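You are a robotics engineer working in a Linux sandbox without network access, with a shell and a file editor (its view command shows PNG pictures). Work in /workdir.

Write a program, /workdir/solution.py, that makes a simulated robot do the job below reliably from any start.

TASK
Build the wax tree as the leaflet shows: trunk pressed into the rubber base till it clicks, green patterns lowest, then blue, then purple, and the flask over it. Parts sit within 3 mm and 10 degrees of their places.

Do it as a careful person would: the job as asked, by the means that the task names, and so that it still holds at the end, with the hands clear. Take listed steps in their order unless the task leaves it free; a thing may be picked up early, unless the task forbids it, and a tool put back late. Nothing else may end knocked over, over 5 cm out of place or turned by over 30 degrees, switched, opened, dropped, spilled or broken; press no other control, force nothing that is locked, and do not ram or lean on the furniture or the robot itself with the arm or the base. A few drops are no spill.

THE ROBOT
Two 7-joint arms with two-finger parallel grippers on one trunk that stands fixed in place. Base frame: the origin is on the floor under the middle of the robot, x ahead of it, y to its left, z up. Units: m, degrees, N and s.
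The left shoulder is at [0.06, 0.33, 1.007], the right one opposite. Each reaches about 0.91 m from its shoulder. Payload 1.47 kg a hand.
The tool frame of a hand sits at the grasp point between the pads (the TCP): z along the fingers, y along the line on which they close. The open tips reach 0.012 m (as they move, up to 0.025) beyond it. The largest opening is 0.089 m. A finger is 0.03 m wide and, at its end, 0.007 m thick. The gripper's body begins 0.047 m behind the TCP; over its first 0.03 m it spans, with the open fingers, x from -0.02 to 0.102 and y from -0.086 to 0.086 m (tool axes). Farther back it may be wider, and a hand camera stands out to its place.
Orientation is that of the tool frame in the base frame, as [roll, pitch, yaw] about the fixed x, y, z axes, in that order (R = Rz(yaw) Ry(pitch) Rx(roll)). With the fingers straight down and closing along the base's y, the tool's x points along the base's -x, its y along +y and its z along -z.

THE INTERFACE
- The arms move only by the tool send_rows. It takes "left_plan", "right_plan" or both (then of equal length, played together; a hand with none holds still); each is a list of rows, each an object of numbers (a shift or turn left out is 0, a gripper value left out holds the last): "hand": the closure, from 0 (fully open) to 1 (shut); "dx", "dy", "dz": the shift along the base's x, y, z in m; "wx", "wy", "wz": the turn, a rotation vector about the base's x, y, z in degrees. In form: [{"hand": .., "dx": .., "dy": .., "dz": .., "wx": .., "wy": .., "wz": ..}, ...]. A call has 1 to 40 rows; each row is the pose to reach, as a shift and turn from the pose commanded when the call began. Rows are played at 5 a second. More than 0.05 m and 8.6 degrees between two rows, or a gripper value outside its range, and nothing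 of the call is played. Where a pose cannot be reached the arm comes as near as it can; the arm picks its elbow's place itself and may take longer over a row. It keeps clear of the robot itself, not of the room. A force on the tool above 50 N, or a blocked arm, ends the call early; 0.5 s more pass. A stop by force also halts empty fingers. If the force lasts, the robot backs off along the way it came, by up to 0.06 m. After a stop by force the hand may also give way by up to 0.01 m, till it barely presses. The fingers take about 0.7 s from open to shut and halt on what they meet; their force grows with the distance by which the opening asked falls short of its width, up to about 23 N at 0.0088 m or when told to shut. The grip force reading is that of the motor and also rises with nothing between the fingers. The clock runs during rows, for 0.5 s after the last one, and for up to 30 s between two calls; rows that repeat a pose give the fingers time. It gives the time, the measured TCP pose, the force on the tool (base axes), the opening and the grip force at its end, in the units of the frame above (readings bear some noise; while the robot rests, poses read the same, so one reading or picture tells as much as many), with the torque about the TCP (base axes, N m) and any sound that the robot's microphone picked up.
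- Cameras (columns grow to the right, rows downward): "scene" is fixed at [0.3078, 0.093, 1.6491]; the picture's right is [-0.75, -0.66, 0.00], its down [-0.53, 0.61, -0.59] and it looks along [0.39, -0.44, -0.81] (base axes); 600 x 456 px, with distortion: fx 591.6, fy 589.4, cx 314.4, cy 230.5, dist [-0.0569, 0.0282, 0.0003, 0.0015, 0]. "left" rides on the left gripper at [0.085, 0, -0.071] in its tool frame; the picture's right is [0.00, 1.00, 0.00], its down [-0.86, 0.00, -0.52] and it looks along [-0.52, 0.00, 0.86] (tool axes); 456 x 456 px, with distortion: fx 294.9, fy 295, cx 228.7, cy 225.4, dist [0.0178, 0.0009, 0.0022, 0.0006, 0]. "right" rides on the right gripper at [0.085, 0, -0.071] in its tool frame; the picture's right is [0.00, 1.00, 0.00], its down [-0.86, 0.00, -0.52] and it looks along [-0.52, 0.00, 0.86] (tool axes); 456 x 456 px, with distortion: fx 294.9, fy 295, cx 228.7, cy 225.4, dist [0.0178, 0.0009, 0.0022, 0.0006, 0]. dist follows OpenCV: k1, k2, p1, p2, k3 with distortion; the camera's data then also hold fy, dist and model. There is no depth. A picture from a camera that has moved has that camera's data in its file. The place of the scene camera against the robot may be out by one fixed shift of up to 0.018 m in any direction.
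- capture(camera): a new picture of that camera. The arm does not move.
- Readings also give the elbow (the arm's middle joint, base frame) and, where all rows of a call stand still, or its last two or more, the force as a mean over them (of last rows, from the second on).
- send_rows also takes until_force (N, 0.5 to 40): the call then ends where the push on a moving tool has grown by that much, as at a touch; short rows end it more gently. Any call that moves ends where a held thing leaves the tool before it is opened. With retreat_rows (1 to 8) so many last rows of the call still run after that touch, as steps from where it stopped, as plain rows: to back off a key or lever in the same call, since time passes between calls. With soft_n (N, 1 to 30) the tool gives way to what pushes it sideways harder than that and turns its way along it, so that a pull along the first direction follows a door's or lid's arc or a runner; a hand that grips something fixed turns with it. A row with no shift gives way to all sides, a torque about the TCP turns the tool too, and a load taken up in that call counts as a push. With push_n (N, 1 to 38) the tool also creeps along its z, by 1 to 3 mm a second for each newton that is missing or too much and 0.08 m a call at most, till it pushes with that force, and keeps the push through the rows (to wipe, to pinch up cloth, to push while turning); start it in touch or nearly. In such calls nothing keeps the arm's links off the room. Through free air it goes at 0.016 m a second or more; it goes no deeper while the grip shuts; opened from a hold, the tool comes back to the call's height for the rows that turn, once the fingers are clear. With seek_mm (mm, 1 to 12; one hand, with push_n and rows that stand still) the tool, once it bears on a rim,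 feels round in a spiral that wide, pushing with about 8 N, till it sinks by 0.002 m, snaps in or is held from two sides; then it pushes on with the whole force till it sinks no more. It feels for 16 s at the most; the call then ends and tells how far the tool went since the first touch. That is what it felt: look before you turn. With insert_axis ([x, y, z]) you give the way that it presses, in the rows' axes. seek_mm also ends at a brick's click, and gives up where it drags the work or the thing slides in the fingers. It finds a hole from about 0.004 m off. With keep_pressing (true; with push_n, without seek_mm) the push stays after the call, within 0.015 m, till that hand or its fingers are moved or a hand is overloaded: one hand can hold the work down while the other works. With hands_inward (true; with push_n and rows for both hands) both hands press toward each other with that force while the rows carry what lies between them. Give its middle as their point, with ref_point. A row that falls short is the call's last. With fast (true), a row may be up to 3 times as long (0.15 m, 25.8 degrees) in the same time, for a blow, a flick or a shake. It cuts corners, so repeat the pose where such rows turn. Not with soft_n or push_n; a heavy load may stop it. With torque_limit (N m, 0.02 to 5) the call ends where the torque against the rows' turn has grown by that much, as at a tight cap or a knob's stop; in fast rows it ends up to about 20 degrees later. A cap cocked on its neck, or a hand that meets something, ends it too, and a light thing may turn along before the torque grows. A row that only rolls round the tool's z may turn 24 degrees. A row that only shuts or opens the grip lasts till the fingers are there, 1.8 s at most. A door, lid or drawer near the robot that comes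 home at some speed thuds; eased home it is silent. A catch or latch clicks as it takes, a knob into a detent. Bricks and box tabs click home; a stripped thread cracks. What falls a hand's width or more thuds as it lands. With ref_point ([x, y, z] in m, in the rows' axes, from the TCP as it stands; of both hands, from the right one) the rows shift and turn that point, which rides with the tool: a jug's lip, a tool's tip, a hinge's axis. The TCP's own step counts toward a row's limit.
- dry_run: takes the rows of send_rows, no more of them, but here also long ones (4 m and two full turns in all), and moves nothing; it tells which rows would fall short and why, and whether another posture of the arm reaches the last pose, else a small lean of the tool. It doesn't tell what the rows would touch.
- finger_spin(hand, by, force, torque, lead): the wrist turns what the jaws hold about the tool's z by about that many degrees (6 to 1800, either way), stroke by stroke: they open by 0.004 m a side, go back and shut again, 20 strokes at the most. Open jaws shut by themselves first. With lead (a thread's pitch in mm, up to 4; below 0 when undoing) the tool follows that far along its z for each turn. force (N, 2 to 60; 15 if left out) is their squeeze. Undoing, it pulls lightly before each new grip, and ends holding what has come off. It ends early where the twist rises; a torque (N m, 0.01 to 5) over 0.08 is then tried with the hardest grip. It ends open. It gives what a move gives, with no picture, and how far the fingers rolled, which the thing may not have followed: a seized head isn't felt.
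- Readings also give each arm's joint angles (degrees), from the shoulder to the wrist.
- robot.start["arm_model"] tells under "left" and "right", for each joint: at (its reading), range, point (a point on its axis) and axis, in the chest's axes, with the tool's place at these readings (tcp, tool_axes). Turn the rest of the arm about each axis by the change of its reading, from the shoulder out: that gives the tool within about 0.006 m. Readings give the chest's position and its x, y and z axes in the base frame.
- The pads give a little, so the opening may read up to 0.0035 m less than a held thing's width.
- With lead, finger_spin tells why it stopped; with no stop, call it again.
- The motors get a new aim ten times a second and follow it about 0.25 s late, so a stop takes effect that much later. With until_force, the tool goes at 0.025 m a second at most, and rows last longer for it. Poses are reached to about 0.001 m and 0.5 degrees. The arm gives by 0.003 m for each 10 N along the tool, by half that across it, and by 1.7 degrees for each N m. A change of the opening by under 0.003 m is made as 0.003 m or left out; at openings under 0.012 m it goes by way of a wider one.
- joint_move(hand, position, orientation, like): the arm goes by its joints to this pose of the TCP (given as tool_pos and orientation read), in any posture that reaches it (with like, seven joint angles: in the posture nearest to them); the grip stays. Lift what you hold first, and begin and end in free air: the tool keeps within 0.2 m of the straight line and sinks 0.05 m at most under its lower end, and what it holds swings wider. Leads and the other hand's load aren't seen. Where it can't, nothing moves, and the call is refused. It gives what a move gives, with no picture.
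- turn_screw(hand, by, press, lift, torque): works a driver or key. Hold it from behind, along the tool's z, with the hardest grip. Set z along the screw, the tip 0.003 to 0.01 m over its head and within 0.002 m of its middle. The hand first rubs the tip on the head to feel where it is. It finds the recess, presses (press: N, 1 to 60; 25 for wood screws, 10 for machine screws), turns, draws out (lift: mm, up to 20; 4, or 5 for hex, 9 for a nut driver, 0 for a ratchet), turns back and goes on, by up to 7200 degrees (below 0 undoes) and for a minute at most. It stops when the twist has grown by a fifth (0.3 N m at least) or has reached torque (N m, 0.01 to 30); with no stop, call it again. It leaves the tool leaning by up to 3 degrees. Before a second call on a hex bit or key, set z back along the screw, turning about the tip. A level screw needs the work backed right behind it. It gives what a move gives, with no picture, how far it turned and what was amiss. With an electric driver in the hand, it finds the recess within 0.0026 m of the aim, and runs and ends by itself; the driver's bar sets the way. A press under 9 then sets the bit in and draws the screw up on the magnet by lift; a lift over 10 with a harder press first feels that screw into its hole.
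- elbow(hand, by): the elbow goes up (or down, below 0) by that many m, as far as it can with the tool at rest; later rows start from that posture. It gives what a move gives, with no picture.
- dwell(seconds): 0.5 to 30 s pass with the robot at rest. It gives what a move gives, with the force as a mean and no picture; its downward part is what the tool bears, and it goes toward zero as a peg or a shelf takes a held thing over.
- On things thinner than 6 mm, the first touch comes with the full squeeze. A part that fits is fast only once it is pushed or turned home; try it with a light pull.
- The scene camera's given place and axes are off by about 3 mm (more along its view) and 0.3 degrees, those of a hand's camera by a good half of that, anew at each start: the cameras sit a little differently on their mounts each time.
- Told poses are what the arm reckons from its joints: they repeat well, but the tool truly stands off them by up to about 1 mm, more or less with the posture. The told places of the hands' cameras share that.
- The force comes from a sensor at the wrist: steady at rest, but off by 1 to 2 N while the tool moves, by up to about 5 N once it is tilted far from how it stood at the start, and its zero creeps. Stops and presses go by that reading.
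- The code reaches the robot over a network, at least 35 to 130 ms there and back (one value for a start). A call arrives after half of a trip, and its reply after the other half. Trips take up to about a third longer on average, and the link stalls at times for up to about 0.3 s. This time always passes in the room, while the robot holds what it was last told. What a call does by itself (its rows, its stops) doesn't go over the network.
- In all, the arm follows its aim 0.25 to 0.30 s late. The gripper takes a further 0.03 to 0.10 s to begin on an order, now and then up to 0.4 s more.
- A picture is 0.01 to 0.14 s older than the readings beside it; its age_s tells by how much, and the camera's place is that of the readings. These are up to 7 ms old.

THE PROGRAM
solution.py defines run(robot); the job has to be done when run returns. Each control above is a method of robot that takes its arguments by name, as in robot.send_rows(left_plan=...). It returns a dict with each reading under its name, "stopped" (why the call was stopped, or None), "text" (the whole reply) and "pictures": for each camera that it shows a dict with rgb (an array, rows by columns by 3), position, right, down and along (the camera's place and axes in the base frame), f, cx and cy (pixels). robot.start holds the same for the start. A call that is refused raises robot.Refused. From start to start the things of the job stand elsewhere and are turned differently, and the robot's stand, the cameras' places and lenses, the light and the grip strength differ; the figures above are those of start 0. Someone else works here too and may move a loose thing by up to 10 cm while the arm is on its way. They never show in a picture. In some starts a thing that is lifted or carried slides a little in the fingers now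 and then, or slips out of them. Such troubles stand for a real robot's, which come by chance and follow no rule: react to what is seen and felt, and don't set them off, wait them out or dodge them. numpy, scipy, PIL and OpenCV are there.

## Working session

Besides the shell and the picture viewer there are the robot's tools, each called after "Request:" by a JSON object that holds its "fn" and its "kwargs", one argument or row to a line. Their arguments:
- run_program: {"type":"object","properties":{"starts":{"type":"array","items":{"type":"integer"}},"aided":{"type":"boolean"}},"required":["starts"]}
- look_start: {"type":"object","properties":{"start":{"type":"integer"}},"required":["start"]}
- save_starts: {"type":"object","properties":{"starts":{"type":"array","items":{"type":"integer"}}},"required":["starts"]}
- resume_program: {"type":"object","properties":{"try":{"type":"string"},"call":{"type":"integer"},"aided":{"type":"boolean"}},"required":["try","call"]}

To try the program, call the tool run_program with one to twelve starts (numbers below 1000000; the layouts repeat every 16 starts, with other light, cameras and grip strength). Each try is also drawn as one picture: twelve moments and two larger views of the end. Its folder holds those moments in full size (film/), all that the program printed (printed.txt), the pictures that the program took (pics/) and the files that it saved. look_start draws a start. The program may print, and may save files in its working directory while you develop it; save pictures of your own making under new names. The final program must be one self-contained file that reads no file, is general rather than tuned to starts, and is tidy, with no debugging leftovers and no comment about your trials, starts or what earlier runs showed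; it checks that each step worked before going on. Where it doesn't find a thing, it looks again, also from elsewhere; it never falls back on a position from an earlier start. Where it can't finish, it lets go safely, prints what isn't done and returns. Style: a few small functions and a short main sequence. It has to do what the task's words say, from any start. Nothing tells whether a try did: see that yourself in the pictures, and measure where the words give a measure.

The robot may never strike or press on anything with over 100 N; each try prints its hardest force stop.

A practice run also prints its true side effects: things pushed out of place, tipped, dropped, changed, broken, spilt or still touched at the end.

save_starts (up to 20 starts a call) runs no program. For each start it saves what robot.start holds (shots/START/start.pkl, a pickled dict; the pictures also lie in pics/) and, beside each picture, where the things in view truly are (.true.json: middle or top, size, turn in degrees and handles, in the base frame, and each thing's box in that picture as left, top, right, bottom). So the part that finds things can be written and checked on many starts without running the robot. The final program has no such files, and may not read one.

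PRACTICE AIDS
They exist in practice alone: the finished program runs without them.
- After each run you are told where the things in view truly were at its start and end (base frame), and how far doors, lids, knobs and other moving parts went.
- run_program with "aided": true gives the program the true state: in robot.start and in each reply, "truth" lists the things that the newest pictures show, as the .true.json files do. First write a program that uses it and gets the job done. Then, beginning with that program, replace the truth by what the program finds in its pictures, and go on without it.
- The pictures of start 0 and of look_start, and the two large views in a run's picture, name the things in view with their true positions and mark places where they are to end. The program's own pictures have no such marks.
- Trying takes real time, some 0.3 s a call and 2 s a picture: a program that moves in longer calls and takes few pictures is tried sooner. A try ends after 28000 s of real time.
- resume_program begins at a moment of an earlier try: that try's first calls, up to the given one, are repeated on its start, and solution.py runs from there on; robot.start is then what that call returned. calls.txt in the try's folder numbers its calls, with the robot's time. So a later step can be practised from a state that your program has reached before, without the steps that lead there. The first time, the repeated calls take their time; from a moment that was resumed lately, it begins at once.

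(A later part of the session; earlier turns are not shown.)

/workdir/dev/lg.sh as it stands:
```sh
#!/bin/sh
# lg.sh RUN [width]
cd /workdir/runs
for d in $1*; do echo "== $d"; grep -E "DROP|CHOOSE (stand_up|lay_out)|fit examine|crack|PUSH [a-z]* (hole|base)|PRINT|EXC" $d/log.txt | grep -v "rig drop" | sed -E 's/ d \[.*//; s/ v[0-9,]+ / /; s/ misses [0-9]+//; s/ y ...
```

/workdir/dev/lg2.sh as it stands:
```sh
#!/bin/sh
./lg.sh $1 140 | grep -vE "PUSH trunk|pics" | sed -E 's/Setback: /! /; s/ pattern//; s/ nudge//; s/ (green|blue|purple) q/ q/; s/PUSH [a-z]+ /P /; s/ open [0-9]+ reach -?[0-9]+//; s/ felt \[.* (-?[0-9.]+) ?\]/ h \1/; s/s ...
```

Request:
{"fn": "run_program", "kwargs": {
  "starts": [0,2,6,7],
  "aided": true
}}

```text
start 0: the program ran to its end; ended at 1875 s after 1059 calls; force stops 0; side effects: none; picture: runs/017_start0/film.png
truly, at the start (base frame, m): rubber sprue base middle [0.668, -0.398, 0.752], turned -84.0 degrees; wax band pattern middle [0.593, -0.167, 0.763], turned -57.0 degrees; wax band pattern middle [0.616, -0.202, 0.763], turned -57.0 degrees; wax band pattern middle [0.639, -0.238, 0.763], turned -57.0 degrees; wax band pattern middle [0.661, -0.273, 0.763], turned -57.0 degrees; wax signet pattern middle [0.632, -0.142, 0.764], turned -57.0 degrees; wax signet pattern middle [0.655, -0.177, 0.764], turned -57.0 degrees; wax signet pattern middle [0.677, -0.213, 0.764], turned -57.0 degrees; wax signet pattern middle [0.7, -0.248, 0.764], turned -57.0 degrees; wax bezel pattern middle [0.671, -0.117, 0.766], turned -57.0 degrees; wax bezel pattern middle [0.694, -0.153, 0.766], turned -57.0 degrees; wax bezel pattern middle [0.716, -0.188, 0.766], turned -57.0 degrees; wax bezel pattern middle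 [0.739, -0.223, 0.766], turned -57.0 degrees; casting flask middle [0.838, -0.587, 0.805], turned -115.0 degrees; wax sprue trunk middle [0.643, -0.614, 0.801], turned -89.0 degrees; trunk holder middle [0.643, -0.614, 0.75], turned -89.0 degrees
truly, at the end (base frame, m): rubber sprue base middle [0.674, -0.401, 0.752], turned -30.0 degrees; wax band pattern middle [0.681, -0.421, 0.791], turned -63.0 degrees; wax band pattern middle [0.695, -0.395, 0.791], turned 12.0 degrees; wax band pattern middle [0.654, -0.406, 0.791], turned -176.0 degrees; wax band pattern middle [0.557, -0.325, 0.744], turned -71.0 degrees; wax signet pattern middle [0.596, -0.062, 0.752], turned -90.0 degrees; wax signet pattern middle [0.653, -0.179, 0.764], turned -39.0 degrees; wax signet pattern middle [0.677, -0.213, 0.764], turned -57.0 degrees; wax signet pattern middle [0.699, -0.248, 0.764], turned -57.0 degrees; wax bezel pattern middle [0.646, -0.328, 0.751], turned 123.0 degrees; wax bezel pattern middle [0.693, -0.153, 0.766], turned -57.0 degrees; wax bezel pattern middle [0.715, -0.188, 0.766], turned -57.0 degrees; wax bezel pattern middle [0.738, -0.224, 0.766], turned -57.0 degrees; casting flask middle [0.838, -0.587, 0.805], turned -115.0 degrees; wax sprue trunk middle [0.674, -0.401, 0.806], turned -30.0 degrees; pattern block middle [0.665, -0.195, 0.748], turned -57.0 degrees
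c1059 The wax tree is built.
c1059 pics 223 setbacks 10 real s 2288

start 2: the program ran to its end; ended at 1480 s after 894 calls; force stops 0; side effects: none; picture: runs/017_start2/film.png
truly, at the start (base frame, m): rubber sprue base middle [0.708, -0.366, 0.752], turned -114.0 degrees; wax band pattern middle [0.587, -0.069, 0.763], turned -107.0 degrees; wax band pattern middle [0.575, -0.109, 0.763], turned -107.0 degrees; wax band pattern middle [0.563, -0.149, 0.763], turned -107.0 degrees; wax band pattern middle [0.55, -0.189, 0.763], turned -107.0 degrees; wax signet pattern middle [0.631, -0.083, 0.764], turned -107.0 degrees; wax signet pattern middle [0.619, -0.123, 0.764], turned -107.0 degrees; wax signet pattern middle [0.606, -0.163, 0.764], turned -107.0 degrees; wax signet pattern middle [0.594, -0.203, 0.764], turned -107.0 degrees; wax bezel pattern middle [0.675, -0.096, 0.766], turned -107.0 degrees; wax bezel pattern middle [0.663, -0.136, 0.766], turned -107.0 degrees; wax bezel pattern middle [0.65, -0.176, 0.766], turned -107.0 degrees; wax bezel pattern middle [0.638, -0.216, 0.766], turned -107.0 degrees; casting flask middle [0.794, -0.65, 0.805], turned -123.0 degrees; wax sprue trunk middle [0.576, -0.509, 0.801], turned -94.0 degrees; trunk holder middle [0.576, -0.509, 0.75], turned -94.0 degrees
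truly, at the end (base frame, m): rubber sprue base middle [0.704, -0.379, 0.752], turned 52.0 degrees; wax band pattern middle [0.687, -0.396, 0.752], turned 11.0 degrees; wax band pattern middle [0.701, -0.358, 0.791], turned 108.0 degrees; wax band pattern middle [0.725, -0.376, 0.791], turned 6.0 degrees; wax band pattern middle [0.706, -0.4, 0.791], turned -94.0 degrees; wax signet pattern middle [0.631, -0.083, 0.764], turned -107.0 degrees; wax signet pattern middle [0.615, -0.141, 0.76], turned -71.0 degrees; wax signet pattern middle [0.606, -0.164, 0.764], turned -109.0 degrees; wax signet pattern middle [0.594, -0.203, 0.764], turned -107.0 degrees; wax bezel pattern middle [0.559, -0.402, 0.751], turned -105.0 degrees; wax bezel pattern middle [0.663, -0.136, 0.766], turned -107.0 degrees; wax bezel pattern middle [0.65, -0.177, 0.766], turned -107.0 degrees; wax bezel pattern middle [0.638, -0.217, 0.766], turned -107.0 degrees; casting flask middle [0.794, -0.65, 0.805], turned -123.0 degrees; wax sprue trunk middle [0.704, -0.379, 0.806], turned 52.0 degrees; trunk holder middle [0.576, -0.509, 0.75], turned -94.0 degrees
c894 The wax tree is built.
c894 pics 247 setbacks 20 real s 1947

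start 6: the program ran to its end; ended at 3161 s after 1930 calls; force stops 0; side effects: none; picture: runs/017_start6/film.png
truly, at the start (base frame, m): rubber sprue base middle [0.665, -0.365, 0.752], turned -122.0 degrees; wax band pattern middle [0.662, -0.084, 0.763], turned -98.0 degrees; wax band pattern middle [0.656, -0.126, 0.763], turned -98.0 degrees; wax band pattern middle [0.65, -0.167, 0.763], turned -98.0 degrees; wax band pattern middle [0.645, -0.209, 0.763], turned -98.0 degrees; wax signet pattern middle [0.708, -0.09, 0.764], turned -98.0 degrees; wax signet pattern middle [0.702, -0.132, 0.764], turned -98.0 degrees; wax signet pattern middle [0.696, -0.174, 0.764], turned -98.0 degrees; wax signet pattern middle [0.69, -0.215, 0.764], turned -98.0 degrees; wax bezel pattern middle [0.753, -0.097, 0.766], turned -98.0 degrees; wax bezel pattern middle [0.747, -0.138, 0.766], turned -98.0 degrees; wax bezel pattern middle [0.741, -0.18, 0.766], turned -98.0 degrees; wax bezel pattern middle [0.736, -0.222, 0.766], turned -98.0 degrees; casting flask middle [0.768, -0.66, 0.805], turned -127.0 degrees; wax sprue trunk middle [0.72, -0.514, 0.801], turned -59.0 degrees; scrap tray middle [0.695, 0.1, 0.754], turned -90.0 degrees
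truly, at the end (base frame, m): rubber sprue base middle [0.667, -0.367, 0.752], turned 63.0 degrees; wax band pattern middle [0.661, -0.347, 0.791], turned 97.0 degrees; wax band pattern middle [0.601, -0.565, 0.744], turned -88.0 degrees; wax band pattern middle [0.687, -0.361, 0.791], turned 7.0 degrees; wax band pattern middle [0.673, -0.388, 0.791], turned -83.0 degrees; wax signet pattern middle [0.708, -0.088, 0.764], turned -99.0 degrees; wax signet pattern middle [0.703, -0.13, 0.764], turned -98.0 degrees; wax signet pattern middle [0.695, -0.171, 0.764], turned -99.0 degrees; wax signet pattern middle [0.564, -0.279, 0.752], turned -137.0 degrees; wax bezel pattern middle [0.754, -0.096, 0.766], turned -99.0 degrees; wax bezel pattern middle [0.66, -0.345, 0.846], turned -73.0 degrees; wax bezel pattern middle [0.74, -0.179, 0.766], turned -98.0 degrees; wax bezel pattern middle [0.736, -0.22, 0.766], turned -99.0 degrees; casting flask middle [0.768, -0.66, 0.805], turned -127.0 degrees; wax sprue trunk middle [0.667, -0.367, 0.806], turned 153.0 degrees; pattern block middle [0.699, -0.151, 0.748], turned -99.0 degrees
c1930 The wax tree is built.
c1930 pics 456 setbacks 10 real s 3687

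start 7: the program ran to its end; ended at 2860 s after 1583 calls; force stops 0; side effects: none; picture: runs/017_start7/film.png
truly, at the start (base frame, m): rubber sprue base middle [0.678, -0.404, 0.752], turned -61.0 degrees; wax band pattern middle [0.626, -0.05, 0.763], turned -111.0 degrees; wax band pattern middle [0.61, -0.089, 0.763], turned -111.0 degrees; wax band pattern middle [0.595, -0.128, 0.763], turned -111.0 degrees; wax band pattern middle [0.579, -0.167, 0.763], turned -111.0 degrees; wax signet pattern middle [0.668, -0.066, 0.764], turned -111.0 degrees; wax signet pattern middle [0.653, -0.105, 0.764], turned -111.0 degrees; wax signet pattern middle [0.638, -0.145, 0.764], turned -111.0 degrees; wax signet pattern middle [0.622, -0.184, 0.764], turned -111.0 degrees; wax bezel pattern middle [0.711, -0.083, 0.766], turned -111.0 degrees; wax bezel pattern middle [0.696, -0.122, 0.766], turned -111.0 degrees; wax bezel pattern middle [0.68, -0.161, 0.766], turned -111.0 degrees; wax bezel pattern middle [0.665, -0.2, 0.766], turned -111.0 degrees; casting flask middle [0.784, -0.599, 0.805], turned -66.0 degrees; wax sprue trunk middle [0.589, -0.575, 0.801], turned -102.0 degrees; pattern block middle [0.645, -0.125, 0.748], turned -111.0 degrees
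truly, at the end (base frame, m): rubber sprue base middle [0.681, -0.405, 0.752], turned -31.0 degrees; wax band pattern middle [0.702, -0.399, 0.791], turned 20.0 degrees; wax band pattern middle [0.607, -0.085, 0.76], turned 84.0 degrees; wax band pattern middle [0.686, -0.425, 0.791], turned -87.0 degrees; wax band pattern middle [0.66, -0.41, 0.791], turned -177.0 degrees; wax signet pattern middle [0.588, -0.131, 0.764], turned 19.0 degrees; wax signet pattern middle [0.647, -0.112, 0.764], turned -116.0 degrees; wax signet pattern middle [0.629, -0.149, 0.764], turned -114.0 degrees; wax signet pattern middle [0.613, -0.188, 0.764], turned -136.0 degrees; wax bezel pattern middle [0.705, -0.092, 0.766], turned -113.0 degrees; wax bezel pattern middle [0.688, -0.131, 0.766], turned -113.0 degrees; wax bezel pattern middle [0.675, -0.382, 0.847], turned -73.0 degrees; wax bezel pattern middle [0.656, -0.206, 0.766], turned -105.0 degrees; casting flask middle [0.784, -0.599, 0.805], turned -66.0 degrees; wax sprue trunk middle [0.681, -0.405, 0.806], turned -31.0 degrees; pattern block middle [0.639, -0.13, 0.748], turned -114.0 degrees
c1583 The wax tree is built.
c1583 pics 346 setbacks 13 real s 3473
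```

```bash
cd /workdir/dev && ./lg2.sh 017
```

```text
== 017_start0 | base -2.7 | ! a part slipped out of the fingers | c108 EX q 0.85 [ 593 -165 748.1] head -72 tilt 4 ax 0.02 | base 9.2 | base -2. | c148 EX q 0.82 [ 617 -204 748 ] head 128 tilt 5 ax 0.01 | base 9.2 | base -1.3 | c201 EX q 0.93 [ 568 -216 744 ] head -60 tilt 85 ax 1.00 | ! the green was hemmed in | c226 EX q 0.94 [ 562 -217 744 ] head -57 tilt 86 ax 1.00 | SU -32 50 room 1 [205 50] | LO 45 52 room 15 | c278 EX q 0.99 [ 537 -333 745.5] head 21 tilt 88 ax 1.00 | SU 21 -12 room 19 [180 -12.] | SU 9 80 room 8 | hole 7.8 | hole 11.8 | hole 10.7 | hole 9.4 | hole 9.6 | hole 8.6 | hole 9.2 | hole 7.1 | hole 10.9 | hole 7.6 | ! the green won't go in | tier end 3
c384 DROP blue [ 622 -372 925.] | c398 EX q 0.96 [ 481 -369 759.2] head 6 tilt 109 ax 0.01 | SU 6 25 room 6 [180 25] | LO -15 48 room 23 | c432 EX q 0.97 [ 582 -499 759.2] head -14 tilt 108 ax 0.00 | SU -14 0 room 12 [180 0] | LO 90 22 room 14 | c466 EX q 0.97 [593 -74 759 ] head 90 tilt 108 ax 0.01 | SU 90 -31 room 7 [180 -31.] | SU 14 77 room 8 | hole 8. | hole 11.3 | ! the hole is no longer where it was | c515 EX q 0.97 [594 -74 759.9] head 90 tilt 108 ax 0.01 | SU 90 -32 room 5 [180 -32.] | SU 12 78 room 7 | hole 10.9 | hole 9.8 | hole 8.6 | hole 10.1 | hole 10. | hole 8.8 | hole 9.2 | hole 10.3 | hole 8.5 | hole 10.4 | ! the blue won't go in | c602 EX q 0.97 [595 -76 759.4] head 90 tilt 108 ax 0.01 | SU 90 -32 room 5 [180 -32.] | SU 13 76 room 8 | hole 8.1 | hole 10.9 | hole 8.4 | hole 10.3 | hole 8.7 | hole 10.4 | hole 8.6 | hole 10.4 | hole 8.7 | hole 10. | ! the blue won't go in | c690 EX q 0.95 [596 -77 758.4] head 91 tilt 107 ax 0.01 | SU 91 -31 room 7 [180 -31.] | SU 13 77 room 8 | hole 7.9 | ! the hole is no longer where it was | c733 EX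 q 0.97 [596 -78 758.7] head 90 tilt 107 ax 0.01 | SU 90 -31 room 6 [180 -31.] | SU 11 77 room 9 | hole 7.8 | hole 11.1 | hole 8.9 | hole 9.6 | hole 9.3 | hole 9.8 | hole 9.1 | hole 9.9 | hole 9. | hole 10.3 | ! the blue won't go in | tier end 0
c823 DROP purple [ 663 -267 925.] | c837 EX q 0.85 [ 655 -132 759.5] head -90 tilt 81 ax 0.86 | SU -90 -4 room 3 [180 -4.] | SU 12 77 room 9 | hole 9.1 | hole 20.7 | hole 6.6 | hole 22.1 | hole 6.7 | hole 5.9 | hole 30.5 | hole 21.6 | hole 1.2 | c929 EX q 0.92 [ 607 -202 760.1] head 4 tilt 85 ax 1.00 | SU 29 0 room 7 [205 0] | LO -30 0 room 8 | c986 EX q 0.97 [ 584 -484 743.9] head -49 tilt 86 ax 1.00 | SU -49 -9 room 11 [180 -9.] | SU 14 77 room 9 | hole 3.6 | c1039 EX q 0.85 [ 616 -201 748.4] head -104 tilt 6 ax 0.05 | base 3.7 | tier end 1 | The wax tree is built.
== 017_start2 | base -1.6 | base 7.1 | base 2.3 | base -1.4
c152 DROP green [ 639 -318 925.] | c166 EX q 0.98 [ 573 -274 741.8] head 60 tilt 69 ax 0.00 | SU 60 7 room 3 [180 7.] | SU 19 77 room 5 | hole 10.2 | hole 9.6 | hole 9.1 | hole 9.6 | hole 1. | c223 EX q 0.80 [ 566 -149 747.2] head -170 tilt 6 ax 0.02
c235 DROP green [ 653 -388 925.] | c249 EX q 0.92 [ 692 -374 752.7] head -68 tilt 89 ax 1.00 | SU -93 -30 room -5 [155 -30] | ! the hand met something on its way down | c272 EX q 0.39 [ 694 -381 734.7] head 27 tilt 3 ax 0.07 | c280 EX q 0.81 [ 689 -376 752.8] head -72 tilt 87 ax 1.00 | SU -72 -30 room -6 [180 -30] | ! the hand met something on its way down | c303 EX q 0.82 [ 689 -376 753.9] head -72 tilt 91 ax 1.00 | SU -72 -14 room -6 [180 -14.] | ! the hand met something on its way down | c326 EX q 0.77 [ 689 -376 753.6] head -73 tilt 89 ax 0.77 | SU -98 -30 room -5 [155 -30] | ! the hand met something on its way down | c349 EX q 0.88 [ 687 -377 753.1] head -75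 tilt 89 ax 1.00 | SU -100 -30 room -5 [155 -30] | ! the hand met something on its way down | c372 EX q 0.80 [ 686 -379 752.3] head -77 tilt 87 ax 1.00 | SU -77 -30 room -6 [180 -30] | ! the hand met something on its way down | c395 EX q 0.81 [ 686 -379 752.9] head -78 tilt 89 ax 1.00 | SU 77 50 room -3 [-25 50] | ! the hand met something on its way down | tier end 3
c421 DROP blue [ 632 -197 925.] | ! no blue can be found | ! no blue can be found | ! no blue can be found | ! no blue can be found | ! no blue can be found | ! no blue can be found | ! no blue can be found | tier end 0
c543 DROP purple [ 697 -319 924.] | c557 EX q 0.96 [ 690 -286 757.9] head -104 tilt 106 ax 0.01 | SU 101 0 room 1 [25 0] | LO -135 -22 room 9 | c592 EX q 0.95 [ 559 -328 757.3] head 45 tilt 106 ax 0.02 | SU -135 0 room 23 [0 0] | LO -90 -20 room 12 | c626 EX q 0.96 [ 572 -420 758.8] head 89 tilt 108 ax 0.01 | SU 89 -31 room 10 [180 -31.] | SU 19 77 room 4 | hole 9.3 | hole 10.3 | hole 9.4 | hole 9.2 | hole 9.8 | hole 9.3 | hole 9.2 | hole 9.8 | hole 9.6 | hole 10.2 | ! the purple won't go in | c713 EX q 0.97 [ 572 -420 758.7] head 88 tilt 108 ax 0.02 | SU 88 -31 room 13 [180 -31.] | SU 19 77 room 4 | hole 5.5 | c751 EX q 0.93 [ 556 -149 773.7] head 12 tilt 107 ax 0.00 | SU 167 0 room 5 [-25 0] | LO -90 -24 room 6 | c787 EX q 0.93 [ 572 -333 757.8] head 90 tilt 107 ax 0.02 | SU -90 0 room 18 [0 0] | LO -105 -22 room 9 | c821 EX q 0.97 [ 555 -419 757.2] head 75 tilt 107 ax 0.00 | SU 75 -31 room 9 [180 -31.] | SU 18 77 room 5 | hole 8.7 | hole 10.1 | hole 9.3 | hole 9.6 | hole 9.6 | hole 9. | hole 9.8 | hole 9.4 | hole 9.5 | hole 9.7 | ! the purple won't go in | tier end 0 | The wax tree is built.
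== 017_start6 | base 0.3 | base -0.2 | base -0.6
c153 DROP green [ 629 -281 925.] | c167 EX q 0.00 [ 456 -298 760.] head 0 tilt 90 ax 0.00 | c175 EX q 0.93 [ 687 -192 760.3] head -149 tilt 91 ax 0.99 | SU 6 50 room 3 [-25 50] | LO 0 44 room 36 | c227 EX q 0.36 [ 598 -559 744.1] head 20 tilt 84 ax 0.86 | c235 EX q 0.00 [ 416 -252 760.] head 0 tilt 90 ax 0.00 | c243 EX q 0.00 [ 414 -276 760.] head 0 tilt 90 ax 0.00 | c251 EX q 0.00 [ 444 -210 760.] head 0 tilt 90 ax 0.00 | c259 EX q 0.00 [ 460 -244 760.] head 0 tilt 90 ax 0.00 | c270 EX q 0.94 [ 631 -555 743.9] head -158 tilt 89 ax 1.00 | SU -158 -13 room 26 [180 -13.] | SU 17 79 room 8 | hole 6.4 | hole 12. | hole 11.1 | hole 10.4 | hole 4.2 | c345 EX q 0.90 [ 644 -156 759.1] head -13 tilt 87 ax 0.99 | SU -13 -10 room 4 [180 -10.] | SU 18 76 room 9 | hole 15.4 | hole 4.9 | c387 EX q 0.86 [ 651 -123 759.5] head 19 tilt 88 ax 1.00 | SU 19 50 room 3 [180 50] | LO 0 54 room 33 | c441 EX q 0.27 [ 595 -568 744.4] head 51 tilt 92 ax 0.25 | c449 EX q 0.00 [458 -46 760.] head 0 tilt 90 ax 0.00 | c457 EX q 0.00 [ 428 -234 760.] head 0 tilt 90 ax 0.00 | c465 EX q 0.00 [ 458 -276 760.] head 0 tilt 90 ax 0.00 | c476 EX q 0.92 [ 583 -566 743.3] head 1 tilt 87 ax 1.00 | SU 1 -10 room 32 [180 -10.] | SU 18 79 room 9 | hole 8.3 | ! the green sits badly in the fingers | c522 EX q 0.26 [ 595 -565 744.8] head 51 tilt 90 ax 0.38 | c530 EX q 0.00 [454 -44 760.] head 0 tilt 90 ax 0.00 | c538 EX q 0.00 [ 446 -294 760.] head 0 tilt 90 ax 0.00 | c546 EX q 0.00 [ 422 -224 760.] head 0 tilt 90 ax 0.00 | c554 EX q 0.00 [ 386 -290 760.] head 0 tilt 90 ax 0.00 | c565 EX q 0.97 [ 583 -565 743.8] head 1 tilt 88 ax 1.00 | SU 1 -12 room 28 [180 -12.] | SU 20 79 room 9 | hole 7.8 | hole 11.4 | hole 7.8 | hole 10.9 | hole 5.3 | c642 EX q 0.91 [ 657 -119 746.9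] head -113 tilt 6 ax 0.08
c654 DROP green [ 627 -286 926.] | c668 EX q 0.89 [ 631 -304 742.5] head 84 tilt 71 ax 0.00 | SU 84 6 room 7 [180 6.] | SU 11 76 room 8 | hole 1.6 | c705 EX q 0.91 [ 644 -205 746.4] head -141 tilt 4 ax 0.04
c717 DROP green [ 610 -386 925.] | c731 EX q 0.96 [ 532 -343 743.5] head -21 tilt 88 ax 1.00 | SU -21 25 room 15 [180 25] | LO 0 28 room 37 | c785 EX q 0.27 [ 596 -570 743.9] head 52 tilt 87 ax 0.98 | c793 EX q 0.00 [ 454 -242 760.] head 0 tilt 90 ax 0.00 | c801 EX q 0.00 [452 -50 760.] head 0 tilt 90 ax 0.00 | c812 EX q 0.91 [ 585 -569 743.1] head 1 tilt 88 ax 1.00 | SU 1 -11 room 29 [180 -11.] | SU 18 78 room 9 | hole 105.6 | hole 84.7 | hole 70. | hole 57. | hole 48.7 | hole 42.2 | hole 36.8 | hole 32.5 | hole 28.2 | hole 26. | ! the green won't go in | c917 EX q 0.00 [ 456 -298 760.] head 0 tilt 90 ax 0.00 | c925 EX q 0.00 [ 430 -226 760.] head 0 tilt 90 ax 0.00 | c933 EX q 0.00 [ 418 -256 760.] head 0 tilt 90 ax 0.00 | c941 EX q 0.00 [ 443 -277 760.] head 0 tilt 90 ax 0.00 | c952 EX q 0.93 [ 584 -569 742.8] head 1 tilt 87 ax 1.00 | SU 1 -11 room 31 [180 -11.] | SU 17 79 room 9 | hole 11.5 | hole 7.5 | hole 7.9 | hole 11.2 | hole 10.1 | hole 11.3 | hole 5.5 | c1039 EX q 0.92 [ 640 -152 758.7] head -6 tilt 87 ax 1.00 | SU -6 -10 room 4 [180 -10.] | SU 19 78 room 9 | hole 10.5 | hole 9.3 | hole 10.2 | hole 10.1 | hole 7.5 | hole 9.1 | hole 9.8 | hole 9.4 | hole 9.2 | hole 10.4 | ! the green won't go in | c1141 EX q 0.89 [ 642 -152 759.3] head -5 tilt 88 ax 1.00 | SU -5 -11 room 4 [180 -11.] | SU 11 78 room 9 | hole 9.9 | hole 9.7 | hole 8.6 | hole 8.2 | hole 20.9 | hole 17.8 | ! the green sits badly in the fingers | c1225 EX q 0.91 [ 645 -151 759 ] head -4 tilt 87 ax 1.00 | SU -4 0 room 5 [180 0] | LO 0 0 room 48 | c1276 EX q 0.29 [ 595 -566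 743.5] head 52 tilt 89 ax 0.30 | c1284 EX q 0.00 [ 460 -274 760.] head 0 tilt 90 ax 0.00 | c1292 EX q 0.00 [452 -46 760.] head 0 tilt 90 ax 0.00 | c1300 EX q 0.00 [ 432 -252 760.] head 0 tilt 90 ax 0.00 | c1308 EX q 0.00 [ 466 -232 760.] head 0 tilt 90 ax 0.00 | c1319 EX q 0.94 [ 584 -564 743.1] head 1 tilt 88 ax 1.00 | SU 1 -11 room 29 [180 -11.] | SU 17 79 room 8 | hole 8.7 | ! the green sits badly in the fingers | tier end 3
c1385 DROP blue [ 667 -245 926.] | c1399 EX q 0.92 [ 714 -179 792.7] head -43 tilt 179 ax 0.00 | SU -9 0 room 4 [180 0] | LO 45 62 room 10 | c1433 EX q 0.94 [ 544 -297 757.3] head 45 tilt 107 ax 0.01 | SU -135 0 room 24 [0 0] | LO -30 -22 room 5 | c1467 EX q 0.93 [ 615 -483 756.5] head 149 tilt 106 ax 0.00 | SU -31 0 room 19 [0 0] | LO 75 -22 room 9 | c1501 EX q 0.97 [ 568 -261 758.1] head -107 tilt 108 ax 0.00 | SU 73 0 room 21 [0 0] | LO -30 -22 room 6 | c1535 EX q 0.96 [ 611 -482 756.9] head 150 tilt 106 ax 0.00 | SU -30 0 room 20 [0 0] | LO 75 -22 room 9 | c1569 EX q 0.96 [ 568 -262 758.1] head -106 tilt 108 ax 0.01 | SU 74 0 room 21 [0 0] | LO -30 -22 room 6 | c1603 EX q 0.95 [ 611 -482 756.3] head 149 tilt 106 ax 0.00 | SU -31 0 room 20 [0 0] | LO 45 -22 room 9 | tier end 0
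c1640 DROP purple [ 646 -307 925.] | c1654 EX q 0.93 [ 686 -202 760.2] head -115 tilt 89 ax 1.00 | SU 65 0 room 8 [0 0] | LO -45 -2 room 9 | c1707 EX q 0.94 [ 612 -488 742.1] head 135 tilt 85 ax 0.99 | SU -45 0 room 12 [0 0] | LO -15 0 room 24 | c1756 EX q 0.98 [ 580 -175 743.3] head 165 tilt 87 ax 1.00 | SU -15 0 room 25 [0 0] | LO -45 -2 room 9 | c1805 EX q 0.91 [ 613 -490 742.3] head 135 tilt 86 ax 1.00 | SU -45 0 room 13 [0 0] | LO -30 0 room 24 | c1856 EX q 0.97 [ 578 -182 743 ] head 150 tilt 87 ax 1.00 | SU 150 -10 room 23 [180 -10.] | SU 21 76 room 8 | hole 3.3 | c1910 EX q 0.88 [ 655 -122 746.7] head -3 tilt 6 ax 0.10 | base 1.1 | tier end 1 | The wax tree is built.
== 017_start7 | base 1. | base -0.4 | base 0.2
c160 DROP green [ 624 -156 926.] | c176 EX q 0.96 [626 -93 760.1] head -77 tilt 89 ax 0.99 | ! the green was hemmed in | c203 EX q 0.91 [626 -93 760.8] head -79 tilt 90 ax 0.99 | ! the green was hemmed in | c228 EX q 0.95 [622 -92 758.5] head -108 tilt 70 ax 0.00 | SU 97 0 room 5 [25 0] | LO -30 16 room 29 | c262 EX q 0.98 [ 599 -305 742.4] head 150 tilt 70 ax 0.01 | SU -30 0 room 8 [0 0] | LO -60 16 room 13 | c298 EX q 0.96 [ 569 -454 742.6] head 120 tilt 70 ax 0.01 | SU 120 7 room 12 [180 7.] | SU 19 77 room 6 | hole 11.2 | hole 9.4 | hole 9.5 | hole 9.6 | hole 9.4 | hole 9.6 | hole 0.2 | c365 EX q 0.90 [ 596 -125 747.2] head 165 tilt 7 ax 0.08
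c377 DROP green [ 636 -260 925.] | c391 EX q 0.95 [ 557 -230 743 ] head 50 tilt 87 ax 0.99 | SU 75 50 room 4 [205 50] | LO 45 52 room 17 | c445 EX q 0.97 [ 545 -327 742.7] head 22 tilt 87 ax 1.00 | SU 22 -10 room 6 [180 -10.] | SU 29 79 room 6 | hole 10. | hole 11.2 | hole 8.8 | hole 10.6 | hole 8.6 | hole 6.7 | hole 22.9 | hole 4.2 | c538 EX q 0.87 [624 -50 758.8] head 33 tilt 86 ax 1.00 | SU 8 50 room 2 [155 50] | LO -15 52 room 19 | c594 EX q 1.00 [ 553 -296 743.2] head 8 tilt 86 ax 1.00 | SU 8 -10 room 7 [180 -10.] | SU 29 80 room 5 | hole 6.8 | hole 12.3 | hole 9.1 | hole 7.9 | hole 10.5 | hole 10.2 | hole 9.8 | hole 9.6 | hole 9.7 | hole 9.1 | ! the green won't go in | c697 EX q 0.94 [ 556 -295 742.5] head 8 tilt 86 ax 1.00 | SU 8 -9 room 8 [180 -9.] | LO 45 -6 room 9 | c747 EX q 0.96 [ 539 -390 743.5] head 45 tilt 87 ax 1.00 | SU 45 -11 room 13 [180 -11.] | SU 30 79 room 3 | hole 5.9 | hole 12.9 | hole 11.4 | hole 8.1 | hole 8.2 | hole 11.7 | hole 6.8 | hole 22. | hole 4. | c839 EX q 0.92 [629 -44 759.5] head 57 tilt 87 ax 0.99 | SU 57 -10 room 7 [180 -10.] | SU 21 79 room 8 | hole 2.3 | tier end 3
c894 DROP blue [ 648 -219 924.] | c908 EX q 0.65 [ 675 -153 758 ] head -146 tilt 77 ax 0.90 | ! the blue was hemmed in | c935 EX q 0.84 [ 633 -188 792.7] head 61 tilt 179 ax 0.01 | SU -30 -32 room 3 [180 -32] | LO 0 62 room 10 | c969 EX q 0.99 [ 561 -296 757 ] head 4 tilt 107 ax 0.02 | SU 4 0 room 9 [180 0] | LO 60 22 room 15 | c1003 EX q 0.96 [ 547 -388 757.5] head 60 tilt 107 ax 0.01 | SU 60 -31 room 14 [180 -31.] | SU 21 77 room 6 | hole 117.2 | hole 6.1 | hole 18.3 | hole 5.9 | hole 8.9 | hole 9.6 | hole 9.5 | hole 9.4 | hole 9.8 | hole 9. | ! the blue won't go in | c1090 EX q 0.97 [ 547 -388 757.6] head 60 tilt 107 ax 0.00 | SU 60 -30 room 14 [180 -30.] | SU 21 77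 room 6 | hole 9.1 | hole 11.2 | hole 8.7 | ! the hole is no longer where it was | c1143 EX q 0.96 [ 546 -389 757 ] head 60 tilt 106 ax 0.00 | SU 60 -30 room 15 [180 -30.] | SU 19 77 room 6 | hole 8.9 | hole 10.8 | hole 8.7 | hole 10.3 | hole 9. | hole 9.8 | hole 9. | hole 10. | hole 9.1 | hole 9.8 | ! the blue won't go in | c1230 EX q 0.97 [ 545 -389 757.6] head 60 tilt 107 ax 0.01 | SU 60 -31 room 13 [180 -31.] | SU 21 77 room 6 | hole 10.5 | hole 0.1 | tier end 0
c1275 DROP purple [ 669 -234 926.] | c1289 EX q 0.99 [ 797 -181 742.1] head -175 tilt 71 ax 0.01 | SU 5 25 room 24 [ 0 25] | LO -45 40 room 20 | c1323 EX q 0.99 [ 588 -310 757.1] head 135 tilt 107 ax 0.00 | SU -45 0 room 4 [0 0] | LO -90 -22 room 9 | c1359 EX q 0.97 [ 556 -449 758 ] head 90 tilt 107 ax 0.00 | SU -90 0 room 11 [0 0] | LO -135 -22 room 9 | ! a part slipped out of the fingers | c1389 EX q 0.96 [ 558 -325 743.8] head -76 tilt 87 ax 1.00 | SU 104 0 room 18 [0 0] | LO -60 0 room 6 | c1445 EX q 0.97 [ 569 -458 743.1] head 120 tilt 86 ax 0.99 | SU 120 -10 room 10 [180 -10.] | SU 20 78 room 4 | ! the hole is no longer where it was | c1500 EX q 0.98 [ 566 -450 742.6] head 120 tilt 86 ax 1.00 | SU 120 -10 room 15 [180 -10.] | SU 21 78 room 4 | hole 9.1 | hole 2. | c1558 EX q 0.84 [ 572 -167 746.7] head -126 tilt 2 ax 0.03 | base 9.3 | base -0.7 | tier end 1 | The wax tree is built.
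```

```bash
cd /workdir/dev; cat mk.sh; wc -l p1.py p2.py dbg.py rig.py; cat p1.py
```

```text
#!/bin/sh
# mk.sh [final|extra.py]
cd /workdir/dev
if [ "$1" = final ]; then cat p1.py p2.py > ../solution.py; else cat p1.py p2.py $1 dbg.py > ../solution.py; fi
python -c "import ast;ast.parse(open('/workdir/solution.py').read())"
  298 p1.py
  595 p2.py
   65 dbg.py
   40 rig.py
  998 total
"""Builds the wax tree with the right hand, guided by that hand's camera.

Poses are 4x4 matrices, lengths are in metres and angles in degrees. A part's own frame has its
origin at its foot and z along its axis; the rubber base shares the frame of the trunk that sits in it.
Poses are measured by fitting the parts' outlines to pictures.
"""
from collections import namedtuple
from contextlib import suppress
from functools import partial
from itertools import product

import cv2
import numpy as np
from numpy.linalg import inv, norm
from scipy.spatial.transform import Rotation

MM, CELL = 0.001, 0.002
UP = np.array([0.0, 0.0, 1.0])
TABLE = 0.74
GRID = np.dstack(np.broadcast_arrays(*np.mgrid[0.40:1.0:CELL, -0.92:0.20:CELL], TABLE))


# ---------------------------------------------------------------- poses

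def shift(x=0.0, y=0.0, z=0.0):
    pose = np.eye(4)
    pose[:3, 3] = x, y, z
    return pose


def turn(x=0.0, y=0.0, z=0.0):
    pose = np.eye(4)
    pose[:3, :3] = Rotation.from_rotvec([x, y, z], degrees=True).as_matrix()
    return pose


def place(pose):
    return pose[:3, 3]


def turn_of(pose):
    return Rotation.from_matrix(pose[:3, :3]).as_rotvec(degrees=True)


def apply(pose, points):
    return np.asarray(points) @ pose[:3, :3].T + pose[:3, 3]


def bearing(vector):
    return np.degrees(np.arctan2(vector[1], vector[0]))


def wrap(angle, period=360, near=0):
    return (angle - near + period / 2) % period - period / 2 + near


def tilt(pose):
    return np.degrees(np.arccos(np.clip(pose[2, 2], -1, 1)))


def upright(pose):
    return shift(*place(pose)) @ turn(z=bearing(pose[:, 0]))


def at_height(pose, height):
    return shift(z=TABLE + height - pose[2, 3]) @ pose


def tool_at(point, yaw, lean=0):
    """Fingers down with the camera on the side `yaw`, then leaned so that they point that way."""
    return shift(*point) @ turn(z=yaw) @ turn(y=-lean) @ turn(x=180)


# ---------------------------------------------------------------- the parts

# A model is a list of shapes: convex solids seen by their outline, and lines with their dark side to the left.
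Shape = namedtuple("Shape", "tone solids lines", defaults=((), ()))


def lathe(*profile, sides=24):
    """The corners of a solid of revolution, from (radius, height) pairs in mm."""
    a = np.arange(sides) * 2 * np.pi / sides
    return np.vstack([np.c_[r * np.cos(a), r * np.sin(a), np.full(sides, z)] for r, z in profile]) * MM


def box(*spans):
    return np.array(list(product(*spans))) * MM


def ring(radius):
    band = lathe((radius - 0.75, -3.9), (radius, -3.15), (radius, 3.15), (radius - 0.75, 3.9), sides=40)
    return apply(shift(z=RING_HEIGHT) @ turn(x=90), band)


def socket(tier, k):
    """The pose, in the trunk's frame, of the pattern that sits in socket k of a tier."""
    return turn(z=90 * k + 45 * (tier != 1)) @ shift(z=0.019 + 0.027 * tier) @ turn(y=45) @ shift(z=0.011)


def finger_lines():
    """The straight edges of the fully open fingers, in the tool frame."""
    ends = np.array([[(-14.4, 44.5, -22), (-14.4, 44.5, 5)], [(-10, 44.5, 10.8), (10, 44.5, 10.8)],
                     [(14.9, 47, 10.9), (14.9, 50.5, 10.9)], [(15.9, 51.5, 7), (15.9, 51.5, -1)]]) * MM
    mirrored = ends[:, ::-1] * [1, -1, 1]
    return [np.linspace(b, a, 16) for a, b in np.vstack([ends, mirrored])]


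def finger_solids(opening):
    y = opening / 2 / MM
    z = 25 - 13 * (y / 44.5) ** 2
    pad = box((-16, 16), (y, y + 8), (z - 45, z))
    link = np.vstack([box((-12, 12), (y, y + 23), (z - 35,)), box((-16, 16), (y / 2, y + 60), (-60,))])
    return [solid * [1, side, 1] for solid in (pad, box((-11, 11), (y, y + 13), (z - 45, z - 5)), link)
            for side in (1, -1)]


TIERS = ("green", "blue", "purple")
RING_HEIGHT, STEM_DEPTH, BLOCK_FLOOR = 0.024, 0.010, 0.006
TRUNK_HEIGHT, PEG_DEPTH, PEG_FLOOR, HOLDER_FLOOR = 0.108, 0.013, 0.012, 0.007
BASE_RIM, BASE_FLOOR, FLASK_HEIGHT = 0.020, 0.008, 0.130

STEM = lathe((1.2, 0), (2, 0.8), (2, 14), sides=12)
BODIES = {"green": [ring(10.22)],
          "blue": [ring(10.38), box((-6.2, 6.2), (-5.05, 5.05), (33.1, 35.9))],
          "purple": [ring(10.36), lathe((3.6, 34), (5.05, 38.6), (4, 39.5))]}
PLANTED = {colour: [Shape(colour, body)] for colour, body in BODIES.items()}
PATTERN = {colour: [Shape(colour, body + [STEM])] for colour, body in BODIES.items()}
TUBES = [apply(socket(tier, k), lathe((4.2, -7), (4.2, 10))) for tier in range(3) for k in range(4)]
TRUNK = [Shape("red", [lathe((6, 13), (6, 105), (4.5, 108))] + TUBES)]
BASE = [Shape("black", [lathe((58, -12), (58, 8), (51, 8), sides=90)])]
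PEG_HOLE = [Shape("black", lines=[apply(turn(z=90 * k), np.linspace((3.9, -3, 13), (3.9, 3, 13), 20) * MM)
                                  for k in range(4)])]
STEM_HOLE = [Shape("black", lines=[lathe((2.4, 10))])]
FLASK_RIM = [Shape("steel", lines=[lathe((49, 130), sides=180)])]
FLASK = FLASK_RIM + [Shape("steel", lines=[lathe((49, 0), sides=90)[::-1]])]
FINGERS = [Shape("black", lines=finger_lines())]
HUES = {"red": (4, 19), "green": (142, 48), "blue": (222, 26), "purple": (286, 36)}
CONTRASTS = {"black": 2.0, "steel": 6.0}


# ---------------------------------------------------------------- seeing

def hull(pixels):
    """The corner indices of the outline of a convex solid, and the outward normals of its sides."""
    corners = cv2.convexHull(pixels.astype(np.float32), returnPoints=False)[:, 0]
    sides = pixels[np.roll(corners, -1)] - pixels[corners]
    return corners, sides[:, ::-1] * [1, -1] / (norm(sides, axis=1, keepdims=True) + 1e-9)


def covered(pixels, solid_pixels):
    corners, normals = hull(solid_pixels)
    return (pixels @ normals.T < (normals * solid_pixels[corners]).sum(1)).all(-1)


def sample(image, pixels):
    return cv2.remap(image, pixels.astype(np.float32), None, cv2.INTER_LINEAR, borderMode=cv2.BORDER_REPLICATE)


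def camera_pose(picture):
    pose = shift(*picture["position"])
    pose[:3, :3] = Rotation.from_matrix(np.c_[picture["right"], picture["down"], picture["along"]]).as_matrix()
    return pose


class View:
    """A picture and the pose of its camera."""

    def __init__(self, picture, camera):
        self.camera = camera
        self.focal = np.array([picture["f"], picture.get("fy", picture["f"])])
        self.centre = np.array([picture["cx"], picture["cy"]])
        self.lens = picture.get("dist", np.zeros(5))
        self.rgb = cv2.GaussianBlur(np.asarray(picture["rgb"], np.float32), (0, 0), 0.5)
        self.tones = {}
        self.clear = np.zeros(self.rgb.shape[:2], np.float32)
        self.clear[4:-16, 4:-4] = 1

    def hide(self, solids, margin=4):
        """Leaves out what lies behind these solids or within some pixels of them."""
        for pixels in map(self.project, solids):
            corners = pixels[hull(pixels)[0]].round().astype(np.int32)
            cv2.fillConvexPoly(self.clear, corners, 0)
            cv2.polylines(self.clear, [corners], True, 0, 2 * margin + 1)
        return self

    def project(self, points):
        q = (points - place(self.camera)) @ self.camera[:3, :3]
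        depth = np.maximum(q[..., 2], 0.01)
        x, y = np.clip(q[..., 0] / depth, -3, 3), np.clip(q[..., 1] / depth, -3, 3)
        k1, k2, p1, p2, k3 = self.lens
        r = np.minimum(x * x + y * y, 2)
        scale = 1 + r * (k1 + r * (k2 + r * k3)) + 2 * (p1 * y + p2 * x)
        return np.stack([x * scale + p2 * r, y * scale + p1 * r], -1) * self.focal + self.centre

    def tone(self, name):
        """An image that is about 1 higher on things of this tone than beside them."""
        if name not in self.tones:
            if name in HUES:
                hue, saturation, value = cv2.split(cv2.cvtColor(self.rgb, cv2.COLOR_RGB2HSV))
                middle, width = HUES[name]
                fit = np.minimum((width - abs(wrap(hue - middle))) / 5, (saturation * value - 5) / 8)
                self.tones[name] = np.clip(np.minimum(fit, (saturation - 0.15) / 0.12), 0, 1)
            else:
                self.tones[name] = -CONTRASTS[name] * np.log(self.rgb.mean(2) + 12)
        return self.tones[name]

    def plan(self, image, height):
        """An image laid onto the grid at a height over the table; what can't be seen is NaN."""
        pixels = self.project(GRID + UP * height)
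        plan = sample(image, pixels)
        plan[sample(self.clear, pixels) < 0.5] = np.nan
        return plan

    def spots(self, tone, height, inner, outer):
        """Places where a tone fills the inner radius (mm) and not the outer one, the clearest first."""
        level, votes = self.plan(self.tone(tone), height), 0
        for way in lathe((1 / CELL, 0), sides=32)[:, :2]:
            within, beyond = (np.roll(level, (way * radius).round().astype(int), (0, 1)) for radius in (inner, outer))
            votes += np.nan_to_num(np.clip(within - beyond, 0, 1)) / 32
        votes = cv2.GaussianBlur(votes, (0, 0), 1)
        peaks = (votes == cv2.dilate(votes, np.ones((19, 19)))) & (votes > 0.15)
        return GRID[peaks][np.argsort(-votes[peaks])]

    def outline(self, shape, pose):
        """Points on the visible outline of a shape, in its own frame, and their outward normals in the picture."""
        points, normals = [], []
        solids = [self.project(apply(pose, solid)) for solid in shape.solids]
        for solid, pixels in zip(shape.solids, solids):
            corners, sides = hull(pixels)
            loop = np.append(corners, corners[0])
            way = np.r_[0, np.cumsum(norm(np.diff(pixels[loop], axis=0), axis=1))]
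            stations = np.linspace(0, way[-1], min(int(way[-1] / 1.5), 200), endpoint=False)
            points.append(np.stack([np.interp(stations, way, axis) for axis in solid[loop].T], 1))
            normals.append(sides[np.searchsorted(way, stations, "right") - 1])
        for line in shape.lines:
            along = np.gradient(self.project(apply(pose, line)), axis=0)
            points.append(line)
            normals.append(along[:, ::-1] * [-1, 1] / (norm(along, axis=1, keepdims=True) + 1e-9))
        points, normals = np.vstack(points), np.vstack(normals)
        if not len(points):
            return points, normals
        probes = self.project(apply(pose, points))[:, None] + normals[:, None] * np.array([[0.2], [3.0], [5.0]])
        free = sample(self.clear, probes).min(1) > 0.5
        for pixels in solids:
            free &= ~covered(probes[:, :2], pixels).any(1)
        return points[free], normals[free]

    def edges(self, shape, pose, reach):
        """Outline points, their normals, the edges found within `reach` pixels of them, and how sure those are."""
        points, normals = self.outline(shape, pose)
        pixels = self.project(apply(pose, points))
        if not len(points):
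            return points, normals, pixels, np.zeros(0)
        steps = np.arange(-reach - 2, reach + 2.1, 0.5)
        lines = pixels[:, None] + normals[:, None] * steps[:, None]
        tone, rgb = sample(self.tone(shape.tone), lines), sample(self.rgb, lines)
        drop = np.clip(tone[:, :-8] - tone[:, 8:], 0, 1)
        slope = norm(rgb[:, 2:-6] - rgb[:, 6:-2], axis=2)
        best = np.argmax(drop * np.sqrt(slope) / (1 + 0.5 * (steps[4:-4] / reach) ** 2), axis=1)
        pixels = pixels + normals * steps[best + 4, None]
        across = sample(self.rgb, pixels[:, None] + normals[:, None] * np.arange(-1.75, 2, 0.5)[:, None])
        contrast = across[:, 0] - across[:, -1]
        inside = ((across - across[:, -1:]) * contrast[:, None]).sum(2) / ((contrast ** 2).sum(1)[:, None] + 1)
        pixels = pixels + normals * (np.clip(inside, 0, 1).sum(1) / 2 - 2)[:, None]
        return points, normals, pixels, np.clip(2 * drop[np.arange(len(best)), best] - 0.5, 0, 1)


def fit(views, model, guess, slack, reaches=(14, 10, 6, 3, 2), pivot=0.0):
    """Fits a model's pose to pictures; gives the pose and the share of the outline that lies on edges.

    slack is how far the guess may be off, along and about its own axes (mm, degrees), at the height `pivot`.
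    """
    def posed(x):
        move = x * slack
        return guess @ shift(*(move[:3] * MM + UP * pivot)) @ turn(*move[3:]) @ shift(z=-pivot)

    def misses(x):
        pose = posed(x)
        return np.concatenate([((view.project(apply(pose, points)) - pixels) * normals).sum(1)
                               for view, points, normals, pixels, _ in found])

    x = np.zeros(6)
    for reach in reaches:
        found = [(view, *view.edges(shape, posed(x), reach)) for view in views for shape in model]
        sure = np.concatenate([edges[-1] for edges in found])
        if sure.sum() < 8:
            return guess, 0.0
        miss, start = misses(x), x
        jacobian = np.stack([(misses(x + step) - miss) * 100 for step in np.eye(6) / 100], 1)
        for _ in range(4):
            weight = sure / (1 + ((miss + jacobian @ (x - start)) * 3 / reach) ** 2) * (3 / reach) ** 2
            lever = jacobian.T * weight
            x = np.linalg.solve(lever @ jacobian + np.eye(6), lever @ (jacobian @ start - miss))
    return posed(x), float(np.mean(sure * (abs(misses(x)) < 1)))


def best_fit(views, model, guesses, slack, **options):
    return max((fit(views, model, guess, slack, **options) for guess in guesses), key=lambda result: result[1])
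```

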